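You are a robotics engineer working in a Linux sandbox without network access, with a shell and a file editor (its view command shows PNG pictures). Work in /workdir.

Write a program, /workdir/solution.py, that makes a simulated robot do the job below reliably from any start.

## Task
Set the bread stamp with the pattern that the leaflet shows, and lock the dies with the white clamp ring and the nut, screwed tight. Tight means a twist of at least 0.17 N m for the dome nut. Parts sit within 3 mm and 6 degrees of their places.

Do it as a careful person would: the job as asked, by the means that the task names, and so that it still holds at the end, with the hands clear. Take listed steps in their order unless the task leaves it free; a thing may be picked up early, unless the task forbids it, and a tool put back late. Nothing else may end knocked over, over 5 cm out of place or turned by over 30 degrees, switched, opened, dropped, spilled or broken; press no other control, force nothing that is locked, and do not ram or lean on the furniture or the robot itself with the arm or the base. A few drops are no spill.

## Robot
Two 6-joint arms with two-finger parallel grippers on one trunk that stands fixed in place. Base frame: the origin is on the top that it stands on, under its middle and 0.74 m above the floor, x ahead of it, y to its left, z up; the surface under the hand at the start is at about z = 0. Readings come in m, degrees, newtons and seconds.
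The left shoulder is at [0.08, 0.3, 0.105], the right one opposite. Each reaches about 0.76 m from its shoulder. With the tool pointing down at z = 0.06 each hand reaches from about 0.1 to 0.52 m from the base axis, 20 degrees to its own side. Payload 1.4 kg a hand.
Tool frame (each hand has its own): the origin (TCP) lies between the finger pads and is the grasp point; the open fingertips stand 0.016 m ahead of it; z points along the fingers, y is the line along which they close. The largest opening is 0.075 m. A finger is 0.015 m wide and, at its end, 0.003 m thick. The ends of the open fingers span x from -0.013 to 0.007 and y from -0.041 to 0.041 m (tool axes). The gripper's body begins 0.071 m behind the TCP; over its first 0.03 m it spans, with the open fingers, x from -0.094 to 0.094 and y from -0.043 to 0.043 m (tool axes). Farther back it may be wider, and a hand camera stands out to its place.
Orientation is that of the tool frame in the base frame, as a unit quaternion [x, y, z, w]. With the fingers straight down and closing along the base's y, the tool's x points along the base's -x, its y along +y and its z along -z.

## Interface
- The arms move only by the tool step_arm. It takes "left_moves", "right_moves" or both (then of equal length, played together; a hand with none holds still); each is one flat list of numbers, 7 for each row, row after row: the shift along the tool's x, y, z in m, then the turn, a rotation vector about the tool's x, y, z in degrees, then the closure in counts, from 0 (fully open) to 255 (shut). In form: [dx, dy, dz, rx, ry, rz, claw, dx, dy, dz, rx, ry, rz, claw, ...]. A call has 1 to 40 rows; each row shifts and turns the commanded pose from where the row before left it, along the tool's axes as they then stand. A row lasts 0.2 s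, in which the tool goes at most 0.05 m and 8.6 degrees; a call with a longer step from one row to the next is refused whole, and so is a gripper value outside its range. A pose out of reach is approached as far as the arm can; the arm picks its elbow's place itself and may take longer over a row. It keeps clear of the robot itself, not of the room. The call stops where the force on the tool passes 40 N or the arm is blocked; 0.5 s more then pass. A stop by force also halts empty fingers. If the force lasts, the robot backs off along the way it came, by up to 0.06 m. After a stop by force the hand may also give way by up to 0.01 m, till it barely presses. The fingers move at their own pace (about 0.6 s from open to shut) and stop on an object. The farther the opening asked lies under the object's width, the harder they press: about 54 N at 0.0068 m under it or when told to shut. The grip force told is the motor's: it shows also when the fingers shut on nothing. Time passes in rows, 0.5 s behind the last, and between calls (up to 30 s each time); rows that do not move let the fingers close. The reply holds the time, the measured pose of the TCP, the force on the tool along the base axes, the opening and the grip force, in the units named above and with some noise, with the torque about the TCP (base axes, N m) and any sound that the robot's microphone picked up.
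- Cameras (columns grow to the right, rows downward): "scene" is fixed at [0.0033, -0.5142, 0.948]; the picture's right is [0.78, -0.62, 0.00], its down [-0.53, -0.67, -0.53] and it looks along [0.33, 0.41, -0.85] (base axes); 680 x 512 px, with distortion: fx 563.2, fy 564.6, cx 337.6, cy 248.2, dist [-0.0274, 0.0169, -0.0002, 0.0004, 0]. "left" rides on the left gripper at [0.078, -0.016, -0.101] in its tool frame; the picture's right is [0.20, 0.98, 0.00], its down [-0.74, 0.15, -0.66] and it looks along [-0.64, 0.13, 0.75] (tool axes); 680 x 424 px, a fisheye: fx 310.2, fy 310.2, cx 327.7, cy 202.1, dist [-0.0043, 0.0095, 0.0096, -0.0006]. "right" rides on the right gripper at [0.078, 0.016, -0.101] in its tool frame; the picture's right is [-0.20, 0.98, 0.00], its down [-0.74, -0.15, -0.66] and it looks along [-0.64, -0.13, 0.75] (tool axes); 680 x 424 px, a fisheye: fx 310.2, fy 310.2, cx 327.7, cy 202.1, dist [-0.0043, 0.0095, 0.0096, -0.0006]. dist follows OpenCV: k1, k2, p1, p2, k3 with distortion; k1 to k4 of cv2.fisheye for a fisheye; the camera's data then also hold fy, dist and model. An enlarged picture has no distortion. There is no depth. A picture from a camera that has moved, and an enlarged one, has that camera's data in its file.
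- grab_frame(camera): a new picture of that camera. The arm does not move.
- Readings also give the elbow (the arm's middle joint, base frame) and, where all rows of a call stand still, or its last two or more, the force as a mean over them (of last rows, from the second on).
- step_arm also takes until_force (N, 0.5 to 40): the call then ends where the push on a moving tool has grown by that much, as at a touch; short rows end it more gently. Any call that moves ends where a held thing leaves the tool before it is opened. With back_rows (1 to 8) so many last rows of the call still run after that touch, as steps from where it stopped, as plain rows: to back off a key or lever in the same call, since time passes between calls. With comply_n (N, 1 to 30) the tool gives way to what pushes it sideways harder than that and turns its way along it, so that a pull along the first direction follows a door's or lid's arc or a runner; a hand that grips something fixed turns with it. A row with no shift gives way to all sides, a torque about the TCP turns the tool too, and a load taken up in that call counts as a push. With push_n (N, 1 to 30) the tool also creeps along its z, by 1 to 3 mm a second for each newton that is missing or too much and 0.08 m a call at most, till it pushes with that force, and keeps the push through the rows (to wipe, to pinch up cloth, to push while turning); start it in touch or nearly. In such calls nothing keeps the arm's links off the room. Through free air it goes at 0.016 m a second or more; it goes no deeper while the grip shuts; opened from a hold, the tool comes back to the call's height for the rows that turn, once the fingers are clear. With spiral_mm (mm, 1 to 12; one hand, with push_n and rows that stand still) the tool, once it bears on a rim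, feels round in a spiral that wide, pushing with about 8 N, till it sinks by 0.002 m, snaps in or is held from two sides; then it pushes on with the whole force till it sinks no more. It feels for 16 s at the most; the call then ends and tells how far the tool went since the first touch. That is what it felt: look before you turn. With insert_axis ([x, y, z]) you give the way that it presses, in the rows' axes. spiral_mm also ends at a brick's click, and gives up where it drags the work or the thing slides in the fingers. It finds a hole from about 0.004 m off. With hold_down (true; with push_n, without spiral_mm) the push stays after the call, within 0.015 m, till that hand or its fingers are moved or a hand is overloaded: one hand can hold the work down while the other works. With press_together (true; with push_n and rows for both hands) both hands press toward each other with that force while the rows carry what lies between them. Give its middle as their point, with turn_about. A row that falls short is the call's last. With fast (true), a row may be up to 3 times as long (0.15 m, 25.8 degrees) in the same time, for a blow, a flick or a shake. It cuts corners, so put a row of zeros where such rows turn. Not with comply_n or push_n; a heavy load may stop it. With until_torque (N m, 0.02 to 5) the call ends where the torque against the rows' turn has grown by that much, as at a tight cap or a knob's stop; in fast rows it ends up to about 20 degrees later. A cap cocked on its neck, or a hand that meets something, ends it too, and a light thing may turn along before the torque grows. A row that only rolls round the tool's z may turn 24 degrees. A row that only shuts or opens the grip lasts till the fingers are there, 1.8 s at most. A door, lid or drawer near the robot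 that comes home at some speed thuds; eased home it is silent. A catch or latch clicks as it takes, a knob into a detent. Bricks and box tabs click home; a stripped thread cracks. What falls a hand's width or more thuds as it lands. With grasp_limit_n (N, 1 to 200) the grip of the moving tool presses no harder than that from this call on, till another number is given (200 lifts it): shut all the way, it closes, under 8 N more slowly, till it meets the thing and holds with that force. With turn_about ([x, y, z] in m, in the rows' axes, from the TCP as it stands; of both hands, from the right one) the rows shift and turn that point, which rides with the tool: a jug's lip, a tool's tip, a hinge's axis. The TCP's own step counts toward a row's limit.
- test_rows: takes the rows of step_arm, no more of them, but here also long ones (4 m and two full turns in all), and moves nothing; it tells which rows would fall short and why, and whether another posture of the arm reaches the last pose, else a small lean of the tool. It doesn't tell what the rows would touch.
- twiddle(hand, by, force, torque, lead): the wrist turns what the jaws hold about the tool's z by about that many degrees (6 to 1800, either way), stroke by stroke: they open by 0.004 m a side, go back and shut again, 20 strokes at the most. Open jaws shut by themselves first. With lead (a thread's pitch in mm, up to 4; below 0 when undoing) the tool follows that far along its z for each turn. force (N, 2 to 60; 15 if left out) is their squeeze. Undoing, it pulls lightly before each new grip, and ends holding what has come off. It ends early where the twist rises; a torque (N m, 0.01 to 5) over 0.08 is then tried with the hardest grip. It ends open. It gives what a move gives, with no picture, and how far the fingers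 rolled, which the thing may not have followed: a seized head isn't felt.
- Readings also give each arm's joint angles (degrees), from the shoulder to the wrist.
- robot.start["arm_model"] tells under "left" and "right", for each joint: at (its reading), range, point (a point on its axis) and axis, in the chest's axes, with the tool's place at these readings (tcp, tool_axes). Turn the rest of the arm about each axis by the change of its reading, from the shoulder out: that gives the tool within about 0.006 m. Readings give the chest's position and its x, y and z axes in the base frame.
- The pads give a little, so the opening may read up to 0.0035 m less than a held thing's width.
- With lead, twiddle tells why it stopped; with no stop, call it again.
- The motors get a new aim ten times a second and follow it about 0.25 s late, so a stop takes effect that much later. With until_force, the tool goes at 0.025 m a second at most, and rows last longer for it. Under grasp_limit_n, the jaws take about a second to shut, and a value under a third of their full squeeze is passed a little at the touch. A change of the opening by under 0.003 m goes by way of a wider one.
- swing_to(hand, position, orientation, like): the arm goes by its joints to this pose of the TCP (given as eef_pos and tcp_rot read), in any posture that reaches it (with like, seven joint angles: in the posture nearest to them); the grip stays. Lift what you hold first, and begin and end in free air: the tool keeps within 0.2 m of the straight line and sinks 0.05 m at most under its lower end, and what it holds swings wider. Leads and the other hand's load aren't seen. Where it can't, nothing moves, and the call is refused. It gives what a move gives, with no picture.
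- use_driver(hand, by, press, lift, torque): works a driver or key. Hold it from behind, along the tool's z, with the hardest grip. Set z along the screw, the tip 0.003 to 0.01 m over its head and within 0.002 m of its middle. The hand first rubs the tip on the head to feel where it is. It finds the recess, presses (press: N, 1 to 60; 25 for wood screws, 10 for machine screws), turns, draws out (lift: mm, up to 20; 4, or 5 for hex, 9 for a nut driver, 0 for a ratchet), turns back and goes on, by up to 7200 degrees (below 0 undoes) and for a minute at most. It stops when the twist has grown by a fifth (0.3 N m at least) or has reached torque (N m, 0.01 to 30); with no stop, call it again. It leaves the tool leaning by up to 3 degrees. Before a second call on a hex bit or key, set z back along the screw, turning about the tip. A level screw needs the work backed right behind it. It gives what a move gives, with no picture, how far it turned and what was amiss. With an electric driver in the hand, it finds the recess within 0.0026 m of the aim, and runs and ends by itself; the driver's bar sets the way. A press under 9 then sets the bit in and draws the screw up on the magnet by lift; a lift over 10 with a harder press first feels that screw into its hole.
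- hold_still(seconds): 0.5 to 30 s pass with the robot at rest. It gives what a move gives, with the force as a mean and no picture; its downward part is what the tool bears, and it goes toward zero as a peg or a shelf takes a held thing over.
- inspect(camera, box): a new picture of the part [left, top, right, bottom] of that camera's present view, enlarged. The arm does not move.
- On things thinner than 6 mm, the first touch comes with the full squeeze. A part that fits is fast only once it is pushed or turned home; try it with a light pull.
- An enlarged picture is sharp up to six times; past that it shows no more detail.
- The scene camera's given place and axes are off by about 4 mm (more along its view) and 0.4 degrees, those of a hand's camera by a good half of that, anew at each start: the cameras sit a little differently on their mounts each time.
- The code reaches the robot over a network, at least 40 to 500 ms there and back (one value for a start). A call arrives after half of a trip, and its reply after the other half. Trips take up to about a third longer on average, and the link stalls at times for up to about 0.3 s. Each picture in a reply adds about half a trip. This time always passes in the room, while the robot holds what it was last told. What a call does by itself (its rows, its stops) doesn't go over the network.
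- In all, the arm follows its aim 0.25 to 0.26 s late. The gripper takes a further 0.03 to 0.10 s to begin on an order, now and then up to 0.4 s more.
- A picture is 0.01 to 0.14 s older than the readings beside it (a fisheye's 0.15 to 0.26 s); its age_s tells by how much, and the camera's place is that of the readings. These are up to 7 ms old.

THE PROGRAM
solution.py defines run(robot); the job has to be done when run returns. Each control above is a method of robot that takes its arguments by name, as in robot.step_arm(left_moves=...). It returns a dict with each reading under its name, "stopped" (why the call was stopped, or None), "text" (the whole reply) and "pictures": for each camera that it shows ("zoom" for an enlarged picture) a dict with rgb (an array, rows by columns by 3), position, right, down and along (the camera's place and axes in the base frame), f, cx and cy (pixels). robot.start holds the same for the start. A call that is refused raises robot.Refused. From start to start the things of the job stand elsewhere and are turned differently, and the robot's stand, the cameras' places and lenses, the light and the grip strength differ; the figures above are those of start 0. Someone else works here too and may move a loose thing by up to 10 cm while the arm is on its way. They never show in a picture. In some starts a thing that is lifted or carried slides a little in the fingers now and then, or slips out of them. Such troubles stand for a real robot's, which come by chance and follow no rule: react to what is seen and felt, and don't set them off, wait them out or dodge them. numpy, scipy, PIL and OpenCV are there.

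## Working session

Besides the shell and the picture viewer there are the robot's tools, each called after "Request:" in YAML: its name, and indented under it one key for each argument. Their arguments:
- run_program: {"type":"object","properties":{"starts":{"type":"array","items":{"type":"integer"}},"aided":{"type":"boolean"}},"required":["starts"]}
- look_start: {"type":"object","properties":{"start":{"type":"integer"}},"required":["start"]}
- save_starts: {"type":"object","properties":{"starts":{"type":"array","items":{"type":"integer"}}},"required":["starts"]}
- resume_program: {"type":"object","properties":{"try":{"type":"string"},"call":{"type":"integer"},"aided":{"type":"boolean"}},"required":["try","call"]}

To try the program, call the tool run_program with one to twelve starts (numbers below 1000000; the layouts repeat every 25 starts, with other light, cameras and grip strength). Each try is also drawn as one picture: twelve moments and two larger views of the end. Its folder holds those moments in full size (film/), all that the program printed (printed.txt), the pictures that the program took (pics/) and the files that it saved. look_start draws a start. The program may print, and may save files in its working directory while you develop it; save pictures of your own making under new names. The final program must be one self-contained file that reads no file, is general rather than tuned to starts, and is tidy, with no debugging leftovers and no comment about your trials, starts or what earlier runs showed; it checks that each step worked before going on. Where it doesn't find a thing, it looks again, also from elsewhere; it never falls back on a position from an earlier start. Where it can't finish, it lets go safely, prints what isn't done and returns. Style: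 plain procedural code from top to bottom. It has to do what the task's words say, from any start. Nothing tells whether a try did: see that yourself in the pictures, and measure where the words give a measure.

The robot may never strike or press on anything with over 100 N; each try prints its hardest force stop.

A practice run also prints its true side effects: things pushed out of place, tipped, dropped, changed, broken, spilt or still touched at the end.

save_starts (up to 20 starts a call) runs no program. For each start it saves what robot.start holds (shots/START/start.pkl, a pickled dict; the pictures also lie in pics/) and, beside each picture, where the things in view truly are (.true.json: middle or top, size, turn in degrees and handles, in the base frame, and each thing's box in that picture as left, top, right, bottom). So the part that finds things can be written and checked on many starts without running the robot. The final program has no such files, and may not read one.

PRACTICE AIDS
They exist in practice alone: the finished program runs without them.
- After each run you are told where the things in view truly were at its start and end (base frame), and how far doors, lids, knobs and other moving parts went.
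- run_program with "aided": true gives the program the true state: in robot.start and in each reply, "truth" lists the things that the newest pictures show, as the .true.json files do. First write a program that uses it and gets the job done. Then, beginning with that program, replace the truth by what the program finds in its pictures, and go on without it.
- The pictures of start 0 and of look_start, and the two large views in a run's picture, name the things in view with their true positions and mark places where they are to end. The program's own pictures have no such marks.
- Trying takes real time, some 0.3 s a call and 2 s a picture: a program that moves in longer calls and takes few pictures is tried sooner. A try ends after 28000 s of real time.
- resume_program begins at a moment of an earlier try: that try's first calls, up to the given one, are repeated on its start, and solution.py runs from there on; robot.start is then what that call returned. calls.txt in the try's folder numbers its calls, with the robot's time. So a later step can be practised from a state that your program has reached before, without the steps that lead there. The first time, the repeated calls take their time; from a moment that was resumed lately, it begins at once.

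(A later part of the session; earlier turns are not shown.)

```bash
cd /workdir && cat src/30_fit.py src/40_arm.py
```

```text
# ---------------------------------------------------------------- fitting a shape to a picture

HUES = {"red": (-15, 13), "brown": (17, 33), "yellow": (36, 66), "brass": (33, 62), "green": (78, 140),
        "blue": (195, 240)}


def make_view(picture, grey):
    """A picture with its colour cast taken out, and the camera's pose as reported."""
    raw = cv2.GaussianBlur(picture["rgb"].astype(np.float32), (0, 0), 0.7)
    burnt = ramp(raw.min(2, keepdims=True), 200, 250)
    rgb = (raw / (grey + burnt * (1 - grey))).astype(np.float32)
    axes = np.array([picture["right"], picture["down"], picture["along"]]).T
    return dict(picture, rgb=rgb, hsv=cv2.cvtColor(cv2.GaussianBlur(rgb, (0, 0), 0.7) / 255, cv2.COLOR_RGB2HSV),
                pose=pose(Rotation.from_matrix(axes).as_matrix(), picture["position"]))


def project(view, points):
    """Pixels of points that are given in the camera's frame."""
    x, y, z = np.moveaxis(np.asarray(points, float), -1, 0)
    k = view.get("dist", (0, 0, 0, 0))
    if view.get("model") == "fisheye":
        r = np.hypot(x, y) + 1e-12
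        a = np.minimum(np.arctan2(r, z), 1.5)
        scale = a * (1 + k[0] * a ** 2 + k[1] * a ** 4 + k[2] * a ** 6 + k[3] * a ** 8) / r
    else:
        z = np.maximum(z, 1e-3)
        r2 = np.minimum((x * x + y * y) / (z * z), 3)
        scale = (1 + k[0] * r2 + k[1] * r2 * r2) / z
    return np.stack([view["cx"] + view["f"] * x * scale, view["cy"] + view.get("fy", view["f"]) * y * scale], -1)


def in_picture(view, pixels, border=3):
    return ((pixels >= border) & (pixels < np.array(view["rgb"].shape[1::-1]) - border - 1)).all(-1)


def sample(image, pixels):
    pixels = np.clip(pixels, -1e4, 1e4).astype(np.float32)
    return cv2.remap(image, pixels[..., 0], pixels[..., 1], cv2.INTER_LINEAR, borderMode=cv2.BORDER_REPLICATE)


def likeness(view, colour):
    """How much each pixel looks like that colour, from 0 to 1."""
    if colour not in view:
        hue, saturation, value = np.moveaxis(view["hsv"], -1, 0)
        if colour in HUES:
            low, high = HUES[colour]
            like = ramp(abs(wrap(hue - (low + high) / 2)) - (high - low) / 2, 3, -1)
            like = like * ramp(saturation, 0.12, 0.24) * ramp(value, 0.04, 0.1)
        else:
            like = ramp(saturation, 0.36, 0.22)
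            if colour == "white":
                like = like * ramp(value, 0.2, 0.95)
        view[colour] = like.astype(np.float32)
    return view[colour]


def hidden(points, shape, T, grow=0.0):
    """Which points (camera frame) lie behind the shape that stands at T."""
    back = inv(T)
    local = apply(back, points)
    rays, lengths = unit(back[:3, 3] - local), norm(points, axis=1, keepdims=True)
    result = np.zeros(len(points), bool)
    for body in (body for part in shape for body in part["solids"]):
        normals, offsets = body["planes"][:, :3], body["planes"][:, 3] - grow
        slope = rays @ normals.T + 1e-12
        cut = -(local @ normals.T + offsets) / slope
        result |= np.where(slope > 0, cut, lengths).min(1) > np.where(slope < 0, cut, 0).max(1).clip(0.2 * MM)
    for dome in (inv(dome) for part in shape for dome in part["domes"]):
        starts, ways = apply(dome, local), unit(rays @ dome[:3, :3].T)
        result |= norm(starts - (starts * ways).sum(1, keepdims=True).clip(None, 0) * ways, axis=1) < 0.98
    return result


def dome_outline(dome, eye):
    return apply(dome @ turn_onto((0, 0, 1), unit(apply(inv(dome), eye))), level(circle(1 / MM, 32), 0))


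def silhouette(view, shape, T, scale=1.0):
    mask = np.zeros([int(n * scale) for n in view["rgb"].shape[:2]], np.uint8)
    bodies = [[body["low"], body["high"]] for part in shape for body in part["solids"]]
    for ends in bodies + [[dome_outline(dome, inv(T)[:3, 3])] * 2 for part in shape for dome in part["domes"]]:
        pixels = (project(view, apply(T, ends)) + 0.5) * scale - 0.5
        low, high = np.round(np.clip(pixels, -4000, 4000) * 8).astype(np.int32)
        for face in [low, high, *np.stack([low, high, np.roll(high, 1, 0), np.roll(low, 1, 0)], 1)]:
            cv2.fillPoly(mask, [face], 1, shift=3)
    return mask


def edge_points(view, shape, T, blockers, spacing):
    """Points on the visible edges (shape frame), the edges' directions, and which piece each belongs to."""
    eye = inv(T)[:3, 3]
    segments, owner = [], []
    for index, part in enumerate(shape):
        found = [part["edges"], *(loop(dome_outline(dome, eye)) for dome in part["domes"])]
        for body in part["solids"]:
            low, high = body["low"], body["high"]
            facing = (np.cross(np.roll(low, -1, 0) - low, high - low) * (eye - low)).sum(1) > 0
            found.append(np.stack([low, high], 1)[facing != np.roll(facing, 1)])
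        segments.append(np.concatenate(found))
        owner.append(np.full(len(segments[-1]), index))
    segments, owner = np.concatenate(segments), np.concatenate(owner)
    ends = project(view, apply(T, segments))
    run = np.r_[0, np.cumsum(norm(ends[:, 1] - ends[:, 0], axis=1).clip(1e-3, 2000))]
    index, share = np.divmod(np.interp(np.arange(spacing / 2, run[-1], spacing), run, np.arange(len(run))), 1)
    index = index.astype(int)
    along = segments[index, 1] - segments[index, 0]
    points = segments[index, 0] + along * share[:, None]
    seen = apply(T, points)
    keep = in_picture(view, project(view, seen)) & ~hidden(seen, shape, T)
    if "open" in view and len(seen):
        keep &= sample(view["open"], project(view, seen)[None])[0] > 0.5
    for other, place, grow in blockers:
        keep &= ~hidden(seen, other, place, grow)
    return points[keep], unit(along[keep]), owner[index][keep]


def edge_matches(view, shape, T, points, along, owner, reach):
    """Across each edge point: the normal, and the offsets and weights of the picture's four likeliest edges."""
    pixels = project(view, apply(T, points))
    tangent = unit(project(view, apply(T, points + along * 1e-4)) - pixels)
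    normal = np.c_[tangent[:, 1], -tangent[:, 0]]
    steps = np.arange(-reach - 4, reach + 5.0)
    line = pixels[:, None] + normal[:, None] * steps[:, None]
    profile = sum(sample(view["rgb"], line + k * tangent[:, None]) for k in (-1.5, 0, 1.5)) / 3
    change = norm(profile[:, 2:] - profile[:, :-2], axis=2) / (profile[:, 1:-1].mean(2) + 60)
    before, middle, after = change[:, 2:-4], change[:, 3:-3], change[:, 4:-2]
    weight = np.sqrt(ramp(middle, 0.025, 0.2)) * (middle >= before) * (middle > after)
    for index, part in enumerate(shape):
        mine = owner == index
        if part["colour"] in HUES and mine.any():
            like = sample(likeness(view, part["colour"]), line[mine])
            maybe = np.maximum(like, ramp(profile[mine].max(2), 215, 250)).clip(0.3 if part["domes"] else 0.1)
            covered = sample(silhouette(view, [part], T), line[mine][:, [reach + 1, reach + 7]]) > 0
            for side, cut in enumerate((slice(1, -7), slice(7, -1))):
                weight[mine] *= np.where(covered[:, side, None], maybe[:, cut], 1 - 0.6 * like[:, cut])
    weight *= in_picture(view, line[:, 4:-4])
    offset = steps[4:-4] + 0.5 * (before - after) / np.minimum(before - 2 * middle + after, -1e-6)
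    best = np.argsort(-weight, axis=1)[:, :4]
    return normal, np.take_along_axis(offset, best, 1), np.take_along_axis(weight, best, 1)


def fit(view, shape, T, blockers=(), spread=(0.01, 3.0), reaches=(24, 12, 5, 3)):
    """Refine the pose T (camera frame) on the picture's edges.

    spread tells how far T may be off (m, degrees). Returns the pose and the share of its edges that were found.
    """
    first, random, share = T, np.random.default_rng(0), 0.0
    scale = np.repeat([spread[0], np.radians(spread[1])], 3)
    for reach in reaches:
        points, along, owner = edge_points(view, shape, T, blockers, 9 if reach > 6 else 4)
        if len(points) < 20:
            return T, 0.0
        normal, offset, weight = edge_matches(view, shape, T, points, along, owner, reach)
        seen = apply(T, points)
        pull = view["f"] / seen[:, 2:] * np.c_[normal, -(normal * seen[:, :2]).sum(1) / seen[:, 2]]
        J = np.c_[pull, np.cross(seen - T[:3, 3], pull)] * scale
        prior = np.r_[first[:3, 3] - T[:3, 3], np.radians(turn_of(first @ inv(T)))] / scale
        x = np.zeros((40 if reach > 6 else 1, 6))
        scatter = np.linalg.cholesky(inv(J.T @ J / len(J) / (0.25 * reach) ** 2 + np.eye(6)))
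        x[1:] = random.normal(size=(len(x) - 1, 6)) @ scatter.T
        for width in np.geomspace(0.3 * reach + 0.6, 0.06 * reach + 0.9, 8):
            miss = offset - (x @ J.T)[:, :, None]
            trust = weight / (1 + (miss / width) ** 2) ** 2
            pick = trust.argmax(2)[:, :, None]
            trust, miss = (np.take_along_axis(a, pick, 2)[:, :, 0] for a in (trust, miss))
            stiff = 8 * width ** 2
            system = (trust[:, None] * J.T) @ J + stiff * np.eye(6)
            x += np.linalg.solve(system, ((trust * miss) @ J + stiff * (prior - x))[:, :, None])[:, :, 0]
        best = np.argmax(trust.sum(1) - 0.5 * ((x - prior) ** 2).sum(1))
        step, share = x[best] * scale, np.mean(ramp(trust[best], 0, 0.25))
        T = pose(turn(*np.degrees(step[3:]))[:3, :3] @ T[:3, :3], T[:3, 3] + step[:3])
    return T, share


def align(view, shape, guesses, blockers, reach):
    """Slide each guessed pose across the picture, by up to reach (m), onto the shape's colour. Best first."""
    scale = 0.25
    free = np.ones_like(silhouette(view, [], None, scale), np.float32)
    for other, place, _ in blockers:
        free[silhouette(view, other, place, scale) > 0] = 0
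    like = cv2.resize(likeness(view, shape[0]["colour"]), free.shape[::-1], interpolation=cv2.INTER_AREA)
    pad = int(np.clip(reach * view["f"] * scale / max(guesses[0][2, 3], 0.05), 2, 120))
    like, free = np.pad(like * free, pad), np.pad(free, pad)
    results = []
    for T in guesses:
        inside = silhouette(view, shape, T, scale).astype(np.float32)
        band = cv2.dilate(inside, np.ones((3, 3)), iterations=2 + int(0.06 * np.sqrt(inside.sum()))) - inside
        means = [(cv2.matchTemplate(like, m, cv2.TM_CCORR) + rest * 0.15 * m.sum())
                 / (cv2.matchTemplate(free, m, cv2.TM_CCORR) + 0.15 * m.sum() + 1) for m, rest in ((inside, 0), (band, 0.5))]
        _, score, _, at = cv2.minMaxLoc(means[0] - means[1])
        moved = T[:3, 3] + np.r_[np.array(at) - pad, 0] * T[2, 3] / (view["f"] * scale)
        results.append((score, pose(T[:3, :3], unit(moved) * norm(T[:3, 3]))))
    return [T for _, T in sorted(results, key=lambda result: -result[0])]


# ---------------------------------------------------------------- the arms' geometry

LOWEST = np.array([-140, -60, 27, -86.3, -75, -116])
HIGHEST = np.array([140, 115, 168, 86.3, 75, 116])
RESERVE = 1.4  # degrees between these limits and the joints' ends
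FRICTION = np.array([0.09, 0.3, 0.08, 0.45, 0.42, 0.52])  # degrees by which each joint stays behind its aim
FLANGE = spin(1, 180) @ shift(0.044, 0, 0.1663)
SHOULDER = np.eye(6)[1]


def links(foot, q):
    """Poses of the upper arm, the forearm, the wrist and the tool, for one or many sets of joint angles."""
    q = np.moveaxis(q, -1, 0)
    upper = shift(*foot) @ spin(2, q[0]) @ shift(0.02, 0, 0) @ spin(1, q[1])
    fore = upper @ shift(0, 0, 0.264) @ spin(1, q[2])
    wrist = fore @ shift(-0.06, 0, 0.245) @ spin(1, q[3] - 180) @ shift(0, 0, -0.074)
    return upper, fore, wrist, wrist @ spin(0, -q[4]) @ spin(2, -q[5]) @ FLANGE


def solve(foot, T):
    """Joint angles for one or many tool poses. Out of reach, the elbow comes out straight, beyond its limit."""
    upper, fore, kink = 0.264, np.hypot(0.245, 0.06), np.arctan2(0.06, 0.245)
    wrist = T @ inv(FLANGE)
    x, y, z = np.moveaxis(wrist[..., :3, 3] - foot, -1, 0)
    swing = np.arctan2(y, x)
    R = np.moveaxis(spin(2, -np.degrees(swing)) @ wrist, (-2, -1), (0, 1))
    pitch = np.arctan2(R[0, 2], R[2, 2])
    out, up = np.hypot(x, y) - 0.02 + 0.074 * np.sin(pitch), z + 0.074 * np.cos(pitch)
    bend = np.arccos(np.clip((out ** 2 + up ** 2 - upper ** 2 - fore ** 2) / (2 * upper * fore), -1, 1))
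    lean = np.arctan2(out, up) - np.arctan2(fore * np.sin(bend), upper + fore * np.cos(bend))
    return np.degrees(np.stack([swing, lean, bend + kink, pitch + np.pi - lean - bend - kink,
                                np.arcsin(np.clip(R[1, 2], -1, 1)), -np.arctan2(R[1, 0], R[1, 1])], -1))


def tool_at(arm, q):
    """Where the tool truly is at these readings, as far as the arm's error is known."""
    return links(arm["foot"] + arm["error"][6:] * MM, q + arm["error"][:6])[3]


def joints_for(arm, T):
    return solve(arm["foot"] + arm["error"][6:] * MM, T) - arm["error"][:6]


def joint_room(q):
    return np.minimum(q - LOWEST, HIGHEST - q).min(-1)


def posture(arm, T):
    """Like joints_for, but where a joint would pass its limit, the tool leans a little instead."""
    q = joints_for(arm, T)
    for _ in range(5):
        leaning = tool_at(arm, q.clip(LOWEST, HIGHEST))
        leaning[..., :3, 3] = T[..., :3, 3]
        q = joints_for(arm, leaning)
    return q.clip(LOWEST, HIGHEST)


def raised(arm, q, height):
    """The posture with the tool that much higher, by the shoulder alone: the other joints' friction stays out."""
    lever = norm(tool_at(arm, q)[..., :2, 3] - arm["foot"][:2], axis=-1, keepdims=True) - 0.02
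    return q - SHOULDER * np.degrees(height / lever)


def error_at_home(arm):
    return (tool_at(arm, arm["home"]) - links(arm["foot"], arm["home"])[3])[:3, 3]


def calibrate(arm):
    """Fit the joints' zeros and the foot's place to all sightings of things that stand level at a known height."""
    q, seen, place, weight = (np.array(column) for column in zip(*arm["sightings"]))
    usual = np.array([0.7, 0.7, 0.7, 3, 2, 2, 30, 30, 12])

    def misfit(error):
        trial = dict(arm, error=error)
        T = tool_at(trial, q) @ arm["mount"] @ seen
        off = np.c_[(T - place)[:, :3, 3] / MM, turn_of(T @ inv(place))]
        return np.r_[(off * weight).ravel(), error_at_home(trial) / MM / [20, 20, 8], error / usual]

    arm["error"] = least_squares(misfit, arm["error"], loss="soft_l1", f_scale=2, x_scale=usual, max_nfev=20).x


# ---------------------------------------------------------------- keeping clear

LINK_BALLS = 13  # so many of an arm's balls come before those of its hand


def balls(start, end, radius, count):
    """A chain of balls, given in mm: rows of x, y, z and radius."""
    return np.c_[np.linspace(start, end, count), np.full(count, radius)] * MM


def finger_balls(width):
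    half, chains = width / 2 / MM, []
    for side in (1, -1):
        for tip, middle, root in ((4.5, 2, 0), (-4.5, -25, -68)):
            chains.append(balls((tip, side * (half + 1.5), 14.5), (middle, side * (half + 4), -10), 1.5, 5))
            chains[-1][:, 3] = np.linspace(1.5, 5, 5) * MM
            chains.append(balls((middle, side * (half + 4), -10), (root, side * (half + 19), -62), 0, 4)[1:])
            chains[-1][:, 3] = np.linspace(10, 22, 3) * MM
    return np.concatenate(chains)


def arm_balls(arm, q, width, load=()):
    """Balls that enclose the arm, for each of the postures: centres and radii."""
    camera = apply(arm["mount"], [0, 0, -0.015]) / MM
    hand = [balls((-70, y, -85), (-8, y, -85), 25, 3) for y in (-28, 28)]
    hand += [balls((-44, 0, -115), (-44, 0, -190), 38, 3), balls((0, 0, -125), camera, 15, 5)]
    chains = [balls((0, 0, 60), (0, 0, 264), 48, 5), balls((-55, 0, 20), (-60, 0, 245), 42, 6),
              balls((70, 0, 0), (70, 0, 25), 44, 2), np.concatenate([*hand, finger_balls(width), *load])]
    frames = links(arm["foot"] + arm["error"][6:] * MM, np.atleast_2d(q) + arm["error"][:6])
    centres = [chain[:, :3] @ T[:, :3, :3].transpose(0, 2, 1) + T[:, None, :3, 3] for T, chain in zip(frames, chains)]
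    return np.concatenate(centres, 1), np.concatenate(chains)[:, 3]


def corners(shape):
    return np.concatenate([body[end] for part in shape for body in part["solids"] for end in ("low", "high")])


def surroundings(job, ignore=None):
    """Shapes and poses of all that stands on the table."""
    found = [(MAST, np.eye(4))]
    if job["head"] is not None:
        found += [(SHAPES["head"][1:], job["head"]), (STAND, job["head"])]
    if job["leaflet"] is not None:
        found.append((LEAFLET_AND_WALL, job["leaflet"]))
    return found + [(SHAPES[part["kind"]], part["pose"]) for part in job["parts"]
                    if part is not ignore and part["state"] != "held"]


def gap_to(things, centres, radii, enough=0.05):
    """For each set of balls, the least gap to any of the things."""
    gaps = np.full(centres.shape[:2], enough)
    radii = np.broadcast_to(radii, gaps.shape)
    for shape, T in things:
        local = apply(inv(T), centres)
        for body in (body for part in shape for body in part["solids"]):
            ends = np.r_[body["low"], body["high"]]
            rough = norm(local - local.clip(ends.min(0), ends.max(0)), axis=2)
            near = rough - radii < enough
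            fine = (local[near] @ body["planes"][:, :3].T + body["planes"][:, 3]).max(1)
            gaps[near] = np.minimum(gaps[near], np.where(rough[near] > 0, np.maximum(fine, rough[near]), fine) - radii[near])
    return gaps.min(1)


def clearance(job, arm, q, width, ignore=None, load=()):
    """For each posture, the least gap between the arm and the table, the things on it and the other arm."""
    centres, radii = arm_balls(arm, q, width, load)
    gap = np.minimum(gap_to(surroundings(job, ignore), centres, radii), (centres[..., 2] - radii).min(1))
    hand, size = centres[:, LINK_BALLS:], radii[LINK_BALLS:]
    for other in job["arms"]:
        column = hand - other["foot"]
        column[..., 2] = column[..., 2].clip(0)
        gap = np.minimum(gap, (norm(column, axis=2) - size).min(1) - 0.065)
        if other is not arm:
            theirs, their_radii = arm_balls(other, other["q"], other["width"])
            big, their_big = radii > 0.02, their_radii > 0.004
            apart = cdist(centres[:, big].reshape(-1, 3), theirs[0, their_big]) - their_radii[their_big]
            gap = np.minimum(gap, (apart.min(1).reshape(len(centres), -1) - radii[big]).min(1) - 0.03)
    return gap


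def along(stops, step):
    """Postures on straight lines through the stops, without the first; no joint changes by more than step."""
    legs = [np.linspace(a, b, 2 + int(abs(b - a).max() / step))[1:] for a, b in zip(stops, stops[1:])]
    return np.concatenate(legs)


def find_way(job, arm, goal):
    """Stops of a short way to the goal that keeps clear of everything, or None."""
    start, load, random = arm["q"], [], np.random.default_rng(0)
    if arm["held"] is not None:
        points = apply(arm["grip"], hull_of(arm["held"]["kind"]))
        load = [np.c_[points, np.zeros(len(points))]]
    at_start, at_goal = clearance(job, arm, [start, goal], arm["width"], load=load) - 2 * MM
    ways = [[start, raised(arm, start, a), raised(arm, goal, b), goal]
            for a in (0, 0.03, 0.07, 0.12) for b in (0, 0.03, 0.07, 0.12)]
    for _ in range(300):
        first, last = raised(arm, start, random.uniform(0, 0.1)), raised(arm, goal, random.uniform(0, 0.1))
        aside = random.normal(size=6) * [12, 15, 20, 20, 15, 20] - 15 * SHOULDER
        ways.append([start, first + aside * random.uniform() ** 3, (first + last) / 2 + aside,
                     last + aside * random.uniform() ** 3, goal])
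    ways = [way for way in ways if joint_room(np.array(way)).min() >= min(0, joint_room(start), joint_room(goal))]
    ways.sort(key=lambda way: norm(np.diff(way, axis=0) * [1, 1, 1, 0.6, 0.5, 0.3], axis=1).sum())
    for margin in (0.025, 0.012):
        for way in ways:
            path = along(way, 2.5)
            gone = np.cumsum(norm(np.diff(tool_at(arm, np.r_[[start], path])[:, :3, 3], axis=0), axis=1))
            needed = np.minimum(at_start + 0.25 * gone, at_goal + 0.25 * (gone[-1] - gone)).clip(None, margin)
            if all((clearance(job, arm, path[::every], arm["width"], load=load) >= needed[::every]).all()
                   for every in (5, 1)):
                return way
    return None


MAST = [piece("grey", [prism(circle(50, 12), 0, 70), prism(circle(30, 12), 70, 1000)])]
TRAY_WALL = [piece("grey", [prism(rectangle(4, 66) + [62, 0], -74.5, -56)])]
STAND = sum((placed(TRAY_WALL, spin(2, side)) for side in (0, 90, 180, 270)),
            [piece("grey", [prism(rectangle(22, 22), -74.5, -9), prism(circle(56, 24), -9, 7.5)])])
LEAFLET_AND_WALL = [piece("grey", [solid(level(rectangle(220, 105), 0), level(rectangle(220, 28) + [0, 77], 272)),
                                   prism(rectangle(2000, 50) + [0, 150], 0, 1000)])]
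```

```bash
cd /workdir && cat src/50_motion.py src/55_look.py
```

```text
# ---------------------------------------------------------------- moving

FULL_WIDTH = 0.0749
PARKED = np.array([0.0, -25, 105, 77, 0, 0])
JOINT_ZERO = np.array([0, 0, 0, 0, 90, 0])


def take_readings(job, reply):
    """Keep the arms' state. The joint angles come rounded; the tool's position tells their finer part."""
    for arm in job["arms"]:
        name = arm["name"]
        q = (np.delete(reply[name + "_joint angles"], 2) - JOINT_ZERO) * arm["mirror"]
        here, *moved = links(arm["foot"], q + np.eye(7, 6, -1) * 0.1)[3][:, :3, 3]
        effect = (moved - here) / (0.1 * MM)
        q = q + effect @ np.linalg.solve(effect.T @ effect + 6 * np.eye(3), (reply[name + "_eef_pos"] - here) / MM)
        arm.update(q=q, width=reply[name + "_width"], force=np.array(reply[name + "_wrist_force"]),
                   moment=np.array(reply[name + "_moment"]))


def set_aim(job, arm, q):
    """Give the arm an aim close by in absolute terms, so that the rows that follow start from a known one."""
    T = links(arm["foot"], q)[3]
    try:
        take_readings(job, job["robot"].swing_to(
            hand=arm["name"], position=T[:3, 3].tolist(), orientation=Rotation.from_matrix(T[:3, :3]).as_quat().tolist(),
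            like=np.insert(q * arm["mirror"] + JOINT_ZERO, 2, 0).tolist()))
        arm["aim"] = q
    except job["robot"].Refused as refusal:
        trace("set_aim refused", refusal)
        pass


def drive(job, arm, path, width=None, **options):
    """Send one row for each posture, with the fingers set to width if it is given. False if the arm was stopped."""
    if width is not None:
        arm["asked_width"] = width
    claw = round(255 * ramp(arm["asked_width"], FULL_WIDTH, 0))
    path = [q for pair in zip([arm["aim"], *path], path) for q in paced(arm, pair, 0.045)]
    for first in range(0, len(path), 40):
        sent, rows = links(arm["foot"], arm["aim"])[3], []
        for T in links(arm["foot"], np.array(path[first:first + 40]))[3]:
            row = np.r_[(inv(sent) @ T)[:3, 3].round(4), turn_of(inv(sent) @ T).round(2)]
            sent, rows = sent @ shift(*row[:3]) @ turn(*row[3:]), rows + row.tolist() + [claw]
        reply = job["robot"].step_arm(**{arm["name"] + "_moves": rows}, **options)
        take_readings(job, reply)
        arm["aim"] = solve(arm["foot"], sent)
        trace_move(arm, reply, len(rows) // 7)
        if reply["stopped"] or "as far as the arm can" in reply["text"]:
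            arm["aim"] = arm["q"]
            set_aim(job, arm, arm["q"].clip(LOWEST - RESERVE / 2, HIGHEST + RESERVE / 2))
            return False
    return True


def paced(arm, stops, pace):
    """Postures through the stops, spaced so that the tool goes pace (m) and 8 degrees a row at the most."""
    fine = np.r_[[stops[0]], along(stops, 0.25)]
    poses = links(arm["foot"], fine)[3]
    steps = inv(poses[:-1]) @ poses[1:]
    rows = np.r_[0, np.cumsum(np.maximum(norm(steps[:, :3, 3], axis=1) / pace, norm(turn_of(steps), axis=1) / 8) + 1e-9)]
    marks = np.linspace(0, rows[-1], int(rows[-1]) + 2)[1:]
    return list(np.stack([np.interp(marks, rows, angles) for angles in fine.T], 1))


def eased(arm):
    """An aim that keeps the arm where it is: nearer the middle of the joints' play, so that they do not creep."""
    return arm["q"] + (arm["aim"] - arm["q"]) * [0.4, 0.4, 1, 0.3, 0.3, 0.3]


def glide(job, arm, goal, pace=0.01, **options):
    """A short move straight to the goal."""
    goal = np.where(goal == arm["q"], eased(arm), goal + FRICTION * np.clip((goal - arm["q"]) / 0.3, -1, 1))
    return drive(job, arm, paced(arm, [arm["aim"], goal], pace) + [goal], **options)


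def travel(job, arm, goal):
    """Go round whatever is in the way. False if there is no way, or the arm did not get there."""
    way = find_way(job, arm, goal)
    if way is None or not drive(job, arm, paced(arm, [arm["aim"], *way[1:]], 0.035)):
        trace("travel failed", way is None)
        return False
    set_aim(job, arm, goal)
    return abs(arm["q"] - goal).max() < 4


def park(job, arm):
    return abs(arm["q"] - PARKED).max() < 4 or travel(job, arm, PARKED)


def make_room_for(job, arm):
    for other in job["arms"]:
        if other is not arm:
            park(job, other)


def lift(job, arm, height):
    return glide(job, arm, raised(arm, arm["q"], height))


def set_fingers(job, arm, width, **options):
    return drive(job, arm, [arm["aim"]], width, **options)


def offset(T, goal):
    """How far the goal lies from T: x, y, z in mm and the turn about the vertical in degrees."""
    return np.r_[(goal - T)[:3, 3] / MM, turn_of(goal @ inv(T))[2]]


def settle(job, arm, point, goal, tolerance):
    """Nudge the joints against their friction till point (a pose in the tool's frame) stands at the goal."""
    for attempt in range(8):
        here = tool_at(arm, arm["q"]) @ point
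        off = offset(here, goal)
        trace("  settle", off)
        if max(norm(off[:2]), abs(off[2]) / 2, abs(off[3]) / 2) < tolerance / MM * (1 + attempt / 8):
            return True
        willing = np.array([0, 1, tool_at(arm, arm["q"])[2, 2] > -0.8, 1, 1, 1])
        effect = np.array([offset(here, tool_at(arm, arm["q"] + step) @ point) / 0.1 for step in np.diag(0.1 * willing)]).T
        change = np.linalg.solve(effect.T @ effect + 0.2 * np.eye(6), effect.T @ off)
        way = np.sign(change) * (abs(change) * norm(effect * [[1], [1], [0.5], [0.5]], axis=0) > 0.5 * tolerance / MM)
        lead = np.clip(way * (arm["aim"] - arm["q"]), 0.7 * FRICTION, 1.5 * FRICTION) + 0.85 * abs(change).clip(0, 2.5)
        aim = np.where(way, arm["q"] + way * lead, eased(arm))
        if not drive(job, arm, [aim.clip(LOWEST - RESERVE, HIGHEST + RESERVE)]):
            break
    return False


# ---------------------------------------------------------------- looking

PERIOD = {"clamp ring": 22.5, "nut": 18}  # degrees after which a round part looks the same
FOUND = 0.5  # the share of a shape's edges that a picture has to show
MIDDLE = np.array([0, 0, 8 * MM])


def grey_of(picture):
    """The camera's colour cast, from the picture's greyer pixels."""
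    rgb = picture["rgb"].reshape(-1, 3)[::7] + 1.0
    tints = (rgb / rgb.mean(1, keepdims=True))[rgb.max(1) < 245]
    evenness = tints.min(1) / tints.max(1)
    return np.median(tints[evenness >= min(0.72, np.percentile(evenness, 70))], 0)


def around(centre, radius):
    return centre + radius * np.r_[np.eye(3), -np.eye(3)]


def eye_of(camera):
    return camera["pose"] if camera["name"] == "scene" else tool_at(camera, camera["q"]) @ camera["mount"]


def look(job, camera, points=None):
    """A whole picture, or an enlarged one of the points as far as they lie in view. An arm stands for its camera."""
    name, lens, box = camera["name"], camera["lens"], np.zeros((2, 2))
    if points is not None:
        pixels = project(lens, apply(inv(eye_of(camera)), points))
        box = np.array([pixels.min(0) - 6, pixels.max(0) + 6]).clip(0, np.array(lens["rgb"].shape[1::-1]) - 1)
    if (box[1] - box[0]).min() > 16:
        picture = job["robot"].inspect(camera=name, box=box.astype(int).ravel().tolist())["pictures"]["zoom"]
    else:
        picture = job["robot"].grab_frame(camera=name)["pictures"][name]
    view = make_view(picture, camera["grey"])
    if name != "scene":
        camera["told_mounts"].append(inv(links(camera["foot"], camera["q"])[3]) @ view["pose"])
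        camera["q"] = solve(camera["foot"], view["pose"] @ inv(np.mean(camera["told_mounts"][1:], 0)))
    return dict(view, pose=eye_of(camera))


def fingers_in_view(camera):
    return [] if camera["name"] == "scene" else [(finger_shape(camera["width"]), inv(camera["mount"]), 1.2 * MM)]


def shape_of(part):
    return sunk(SHAPES[part["kind"]]) if part["state"] == "set" and part["kind"] not in PERIOD else SHAPES[part["kind"]]


def blockers_near(job, camera, place, ignore=None):
    """What may hide a part at that place: the fingers, the head and the parts next to it."""
    things = [(SHAPES["head"], job["head"])]
    things += [(SHAPES[part["kind"]], part["pose"]) for part in job["parts"]
               if part is not ignore and part["state"] != "held" and norm(part["pose"][:3, 3] - place) < 0.08]
    return fingers_in_view(camera) + [(shape, inv(eye_of(camera)) @ T, 0.0) for shape, T in things]


def best_fit(view, shape, guesses, blockers, good=0.85, **options):
    best = guesses[0], 0.0
    for guess in guesses:
        best = max(best, fit(view, shape, guess, blockers, **options), key=lambda result: result[1])
        if best[1] > good:
            break
    return best


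def find_fingers(job, arm):
    """Measure how the camera sits on the hand, by the outline of the open fingers. Returns the share found, too."""
    view = look(job, arm, apply(tool_at(arm, arm["q"]), around([0, 0, -0.005], 0.05)))
    T, share = fit(view, finger_shape(arm["width"]), inv(arm["told_mounts"][-1]), (), (3 * MM, 0.2))
    trace_fit("fingers", view, finger_shape(arm["width"]), T, (), share, (arm["told_mounts"][-1] @ T)[:3, 3] / MM)
    return inv(T), share


def note_sighting(arm, seen, place, weight):
    """Use a thing's pose in the camera's frame to learn the arm's error."""
    others = [old for old in arm["sightings"] if abs(old[0] - arm["q"]).max() > 4 or norm((old[2] - place)[:3, 3]) > 0.02]
    arm["sightings"] = others + [(arm["q"], seen, place, weight)]
    calibrate(arm)


def see_head(job, arm, sure=True, learn=True):
    """The head's pose as this hand sees it, or None."""
    view = look(job, arm, apply(job["head"], level(circle(60 if sure else 100, 12), 5)))
    blockers, guess = fingers_in_view(arm), inv(view["pose"]) @ job["head"]
    if arm["held"] is not None:
        blockers.append((SHAPES[arm["held"]["kind"]], inv(arm["mount"]) @ arm["grip"], 1 * MM))
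    on_head = [(shape_of(part), inv(job["head"]) @ part["pose"]) for part in job["parts"] if part["state"] == "set"]
    whole, shape = sum((placed(*thing) for thing in on_head), SHAPES["head"]), SHAPES["head"]
    T, share = fit(view, whole, guess, blockers, (0.005, 1.5))
    if share < 0.7 or not sure:
        slid = align(view, shape, [guess], blockers, 0.015 if sure else 0.05)[0]
        T, share = best_fit(view, whole, [T] + [slid @ spin(2, a) for a in (0, -6, 6)], blockers)
    blockers += [(other, T @ place, 0.5 * MM) for other, place in on_head]
    T, share = fit(view, shape, T, blockers, (0.003, 0.5), (5, 3))
    trace_fit("head", view, shape, T, blockers, share, offset(job["head"], view["pose"] @ T), tilt_of(view["pose"] @ T))
    if share < FOUND:
        return None
    if learn:
        note_sighting(arm, T, job["head"], [0.8, 0.8, 1, 1.5, 1.5, 1])
    return eye_of(arm) @ T


def resting_poses(kind):
    """The ways in which the part can lie on a level surface, upright first."""
    if kind in PERIOD:
        ways = [(0, tilt) for tilt in ((0, 180, 90, 42) if kind == "nut" else (0, 90))]
    else:
        ways = [(0, 0), (0, 180), (180, 140)] + [(side, tilt) for side in (0, 120, -120) for tilt in (90, 116)]
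    turns = [spin(1, tilt) @ spin(2, -side) @ shift(*-MIDDLE) for side, tilt in ways]
    return [on_table(kind, T) for T in turns]


def on_table(kind, T):
    return shift(0, 0, -apply(T, hull_of(kind))[:, 2].min()) @ T


def hull_of(kind):
    points = corners(SHAPES[kind])
    if kind == "nut":
        points = np.r_[points, level(circle(7, 12), 0), level(circle(9.4, 12), 18), level(circle(4, 12), 20)]
    return points[ConvexHull(points).vertices]


def stands_upright(T):
    return tilt_of(T) < 6 and abs(T[2, 3]) < 4.5 * MM


def recognise(job, view, kind, place, blockers, reach, known=()):
    """The pose (camera frame) and share of a part that rests near the place, however it lies there."""
    shape, back, ways = SHAPES[kind], inv(view["pose"]), resting_poses(kind)
    headings = np.arange(0, PERIOD[kind], PERIOD[kind] / 3) if kind in PERIOD else np.arange(0, 360, 12)
    guesses = align(view, shape, back @ shift(*place) @ spin(2, headings) @ ways[0], blockers, reach)
    fits = [best_fit(view, shape, [back @ T for T in known] + guesses[:5], blockers)]
    if kind in job["fallen"] and (fits[0][1] < 0.85 or kind == "nut"):
        for way in ways:
            guesses = align(view, shape, back @ shift(*place) @ spin(2, np.arange(0, 360, 15)) @ way, blockers, reach)
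            fits.append(best_fit(view, shape, guesses[:3], blockers, spread=(0.01, 8)))
    T, share = max(fits, key=lambda found: (found[1] - 0.25) * len(edge_points(view, shape, found[0], blockers, 6)[0]))
    if known and kind in PERIOD:
        turned = bearing((inv(back @ known[0]) @ T)[:, 0])
        T = T @ spin(2, wrap(turned, PERIOD[kind]) - turned)
    return T, share


def see_part(job, arm, part, reach):
    """Measure a part that lies within reach (m) of where it was last seen. False if it is not there."""
    kind, middle = part["kind"], apply(part["pose"], MIDDLE)
    view = look(job, arm, around(middle, abs(hull_of(kind)).max() + reach))
    blockers, foot = blockers_near(job, arm, middle, part), apply(part["pose"], hull_of(kind))[:, 2].min()
    T, share = recognise(job, view, kind, (*middle[:2], foot), blockers, reach, [part["pose"]])
    seen = view["pose"] @ T
    trace_fit(kind, view, SHAPES[kind], T, blockers, share, offset(part["pose"], seen), tilt_of(seen))
    if share < FOUND:
        return False
    if stands_upright(seen) and abs(apply(inv(job["head"]), seen[:3, 3])[:2]).max() > 0.07:
        trust = 0.4 if kind == "nut" else 1
        note_sighting(arm, T, shift(*seen[:2, 3], 0) @ spin(2, bearing(seen[:, 0])), [0, 0, trust, trust, trust, 0])
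    part["pose"] = eye_of(arm) @ T
    return True


def see_held(job, arm):
    """Measure how the part sits between the fingers; if it is not as it was, with a wider view. False if not seen."""
    if arm["width"] < 4 * MM:
        return False
    kind, shape = arm["held"]["kind"], SHAPES[arm["held"]["kind"]]
    middle, size = apply(held_pose(arm), MIDDLE), abs(hull_of(kind)).max()
    view, blockers, back = look(job, arm, around(middle, size + 0.008)), fingers_in_view(arm), inv(arm["mount"])
    guesses = list(back @ arm["grip"] @ spin(2, np.array([0, -1, 1]) * PERIOD.get(kind, 24) / 3))
    T, share = best_fit(view, shape, guesses, blockers, good=0.78, spread=(0.003, 3))
    slipped = [back @ shift(0, 0, PAD) @ spin(1, pitch) @ shift(0, 0, -PAD) @ arm["grip"] @ spin(2, heading)
               for pitch in (0, -12, 12, -25, 25, -40, 40) for heading in (0, -7, 7, -15, 15, -25, 25, -40, 40)]
    if share < 0.72:
        guesses = [T] + align(view, shape, slipped, blockers, 0.01)[:6]
        T, share = best_fit(view, shape, guesses, blockers, spread=(0.005, 6))
    if share < 0.56:
        view = look(job, arm, around(middle, size + 0.025))
        guesses = [T] + align(view, shape, slipped, blockers, 0.025)[:10]
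        T, share = best_fit(view, shape, guesses, blockers, spread=(0.008, 12))
    trace_fit("held " + kind, view, shape, T, blockers, share, (arm["mount"] @ T - arm["grip"])[:3, 3] / MM, turn_of(arm["mount"] @ T @ inv(arm["grip"])))
    if share > FOUND:
        arm["grip"] = arm["mount"] @ T
    return share > FOUND


def see_on_head(job, arm, part):
    """The head's pose and the part's pose in the head's frame, as this hand sees them; None for what is not seen."""
    head = see_head(job, arm)
    if head is None:
        return None, None
    kind, expected = part["kind"], head @ inv(job["head"]) @ part["pose"]
    view = look(job, arm, around(apply(expected, MIDDLE), abs(hull_of(kind)).max() + 0.008))
    blockers = blockers_near(job, arm, expected[:3, 3], part)
    guesses = inv(view["pose"]) @ expected @ spin(2, np.array([0, -1, 1]) * PERIOD.get(kind, 9) / 3)
    T, share = best_fit(view, shape_of(part), guesses, blockers, spread=(0.002, 2))
    seen = inv(head) @ view["pose"] @ T
    trace_fit("set " + kind, view, shape_of(part), T, blockers, share, offset(inv(head) @ expected, seen), tilt_of(seen))
    return head, seen if share > FOUND else None


def go_and_face(job, arm, target, distance, facing=(0, 0, 1), avoid=()):
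    """Bring the hand's camera to a clear view of the target, from about that distance and side.

    avoid lists postures that were tried before. False if the arm finds no such place.
    """
    make_room_for(job, arm)
    random, count = np.random.default_rng(len(avoid)), 2500
    lean, sway, roll, stretch = random.uniform([-30, -45, -90, 1], [100, 45, 90, 2], (count, 4)).T
    ray = unit(np.array([0.02, 0, 0.016]) - arm["mount"][:3, 3])
    tools = spin(2, bearing(target - arm["foot"])) @ spin(1, -lean) @ spin(0, sway) @ spin(2, roll) @ spin(1, 180)
    sight = tools[:, :3, :3] @ ray
    tools[:, :3, 3] = target - sight * (distance * stretch)[:, None] - tools[:, :3, :3] @ arm["mount"][:3, 3]
    q = joints_for(arm, tools)
    cost = 4 * (sight @ facing) + 2 * stretch + abs(q - arm["q"]).sum(1) / 300
    cost += sum(3 * ramp(abs(q - old).max(1), 70, 0) for old in avoid)
    best = [i for i in np.argsort(cost) if joint_room(q[i]) > 2][:400]
    if not best:
        return False
    if arm["asked_width"] < FULL_WIDTH:
        set_fingers(job, arm, FULL_WIDTH)
    clear = np.array(best)[clearance(job, arm, q[best], FULL_WIDTH) > (0.025 if arm["sightings"] else 0.049)]
    return any(travel(job, arm, q[i]) for i in clear[:3])
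```

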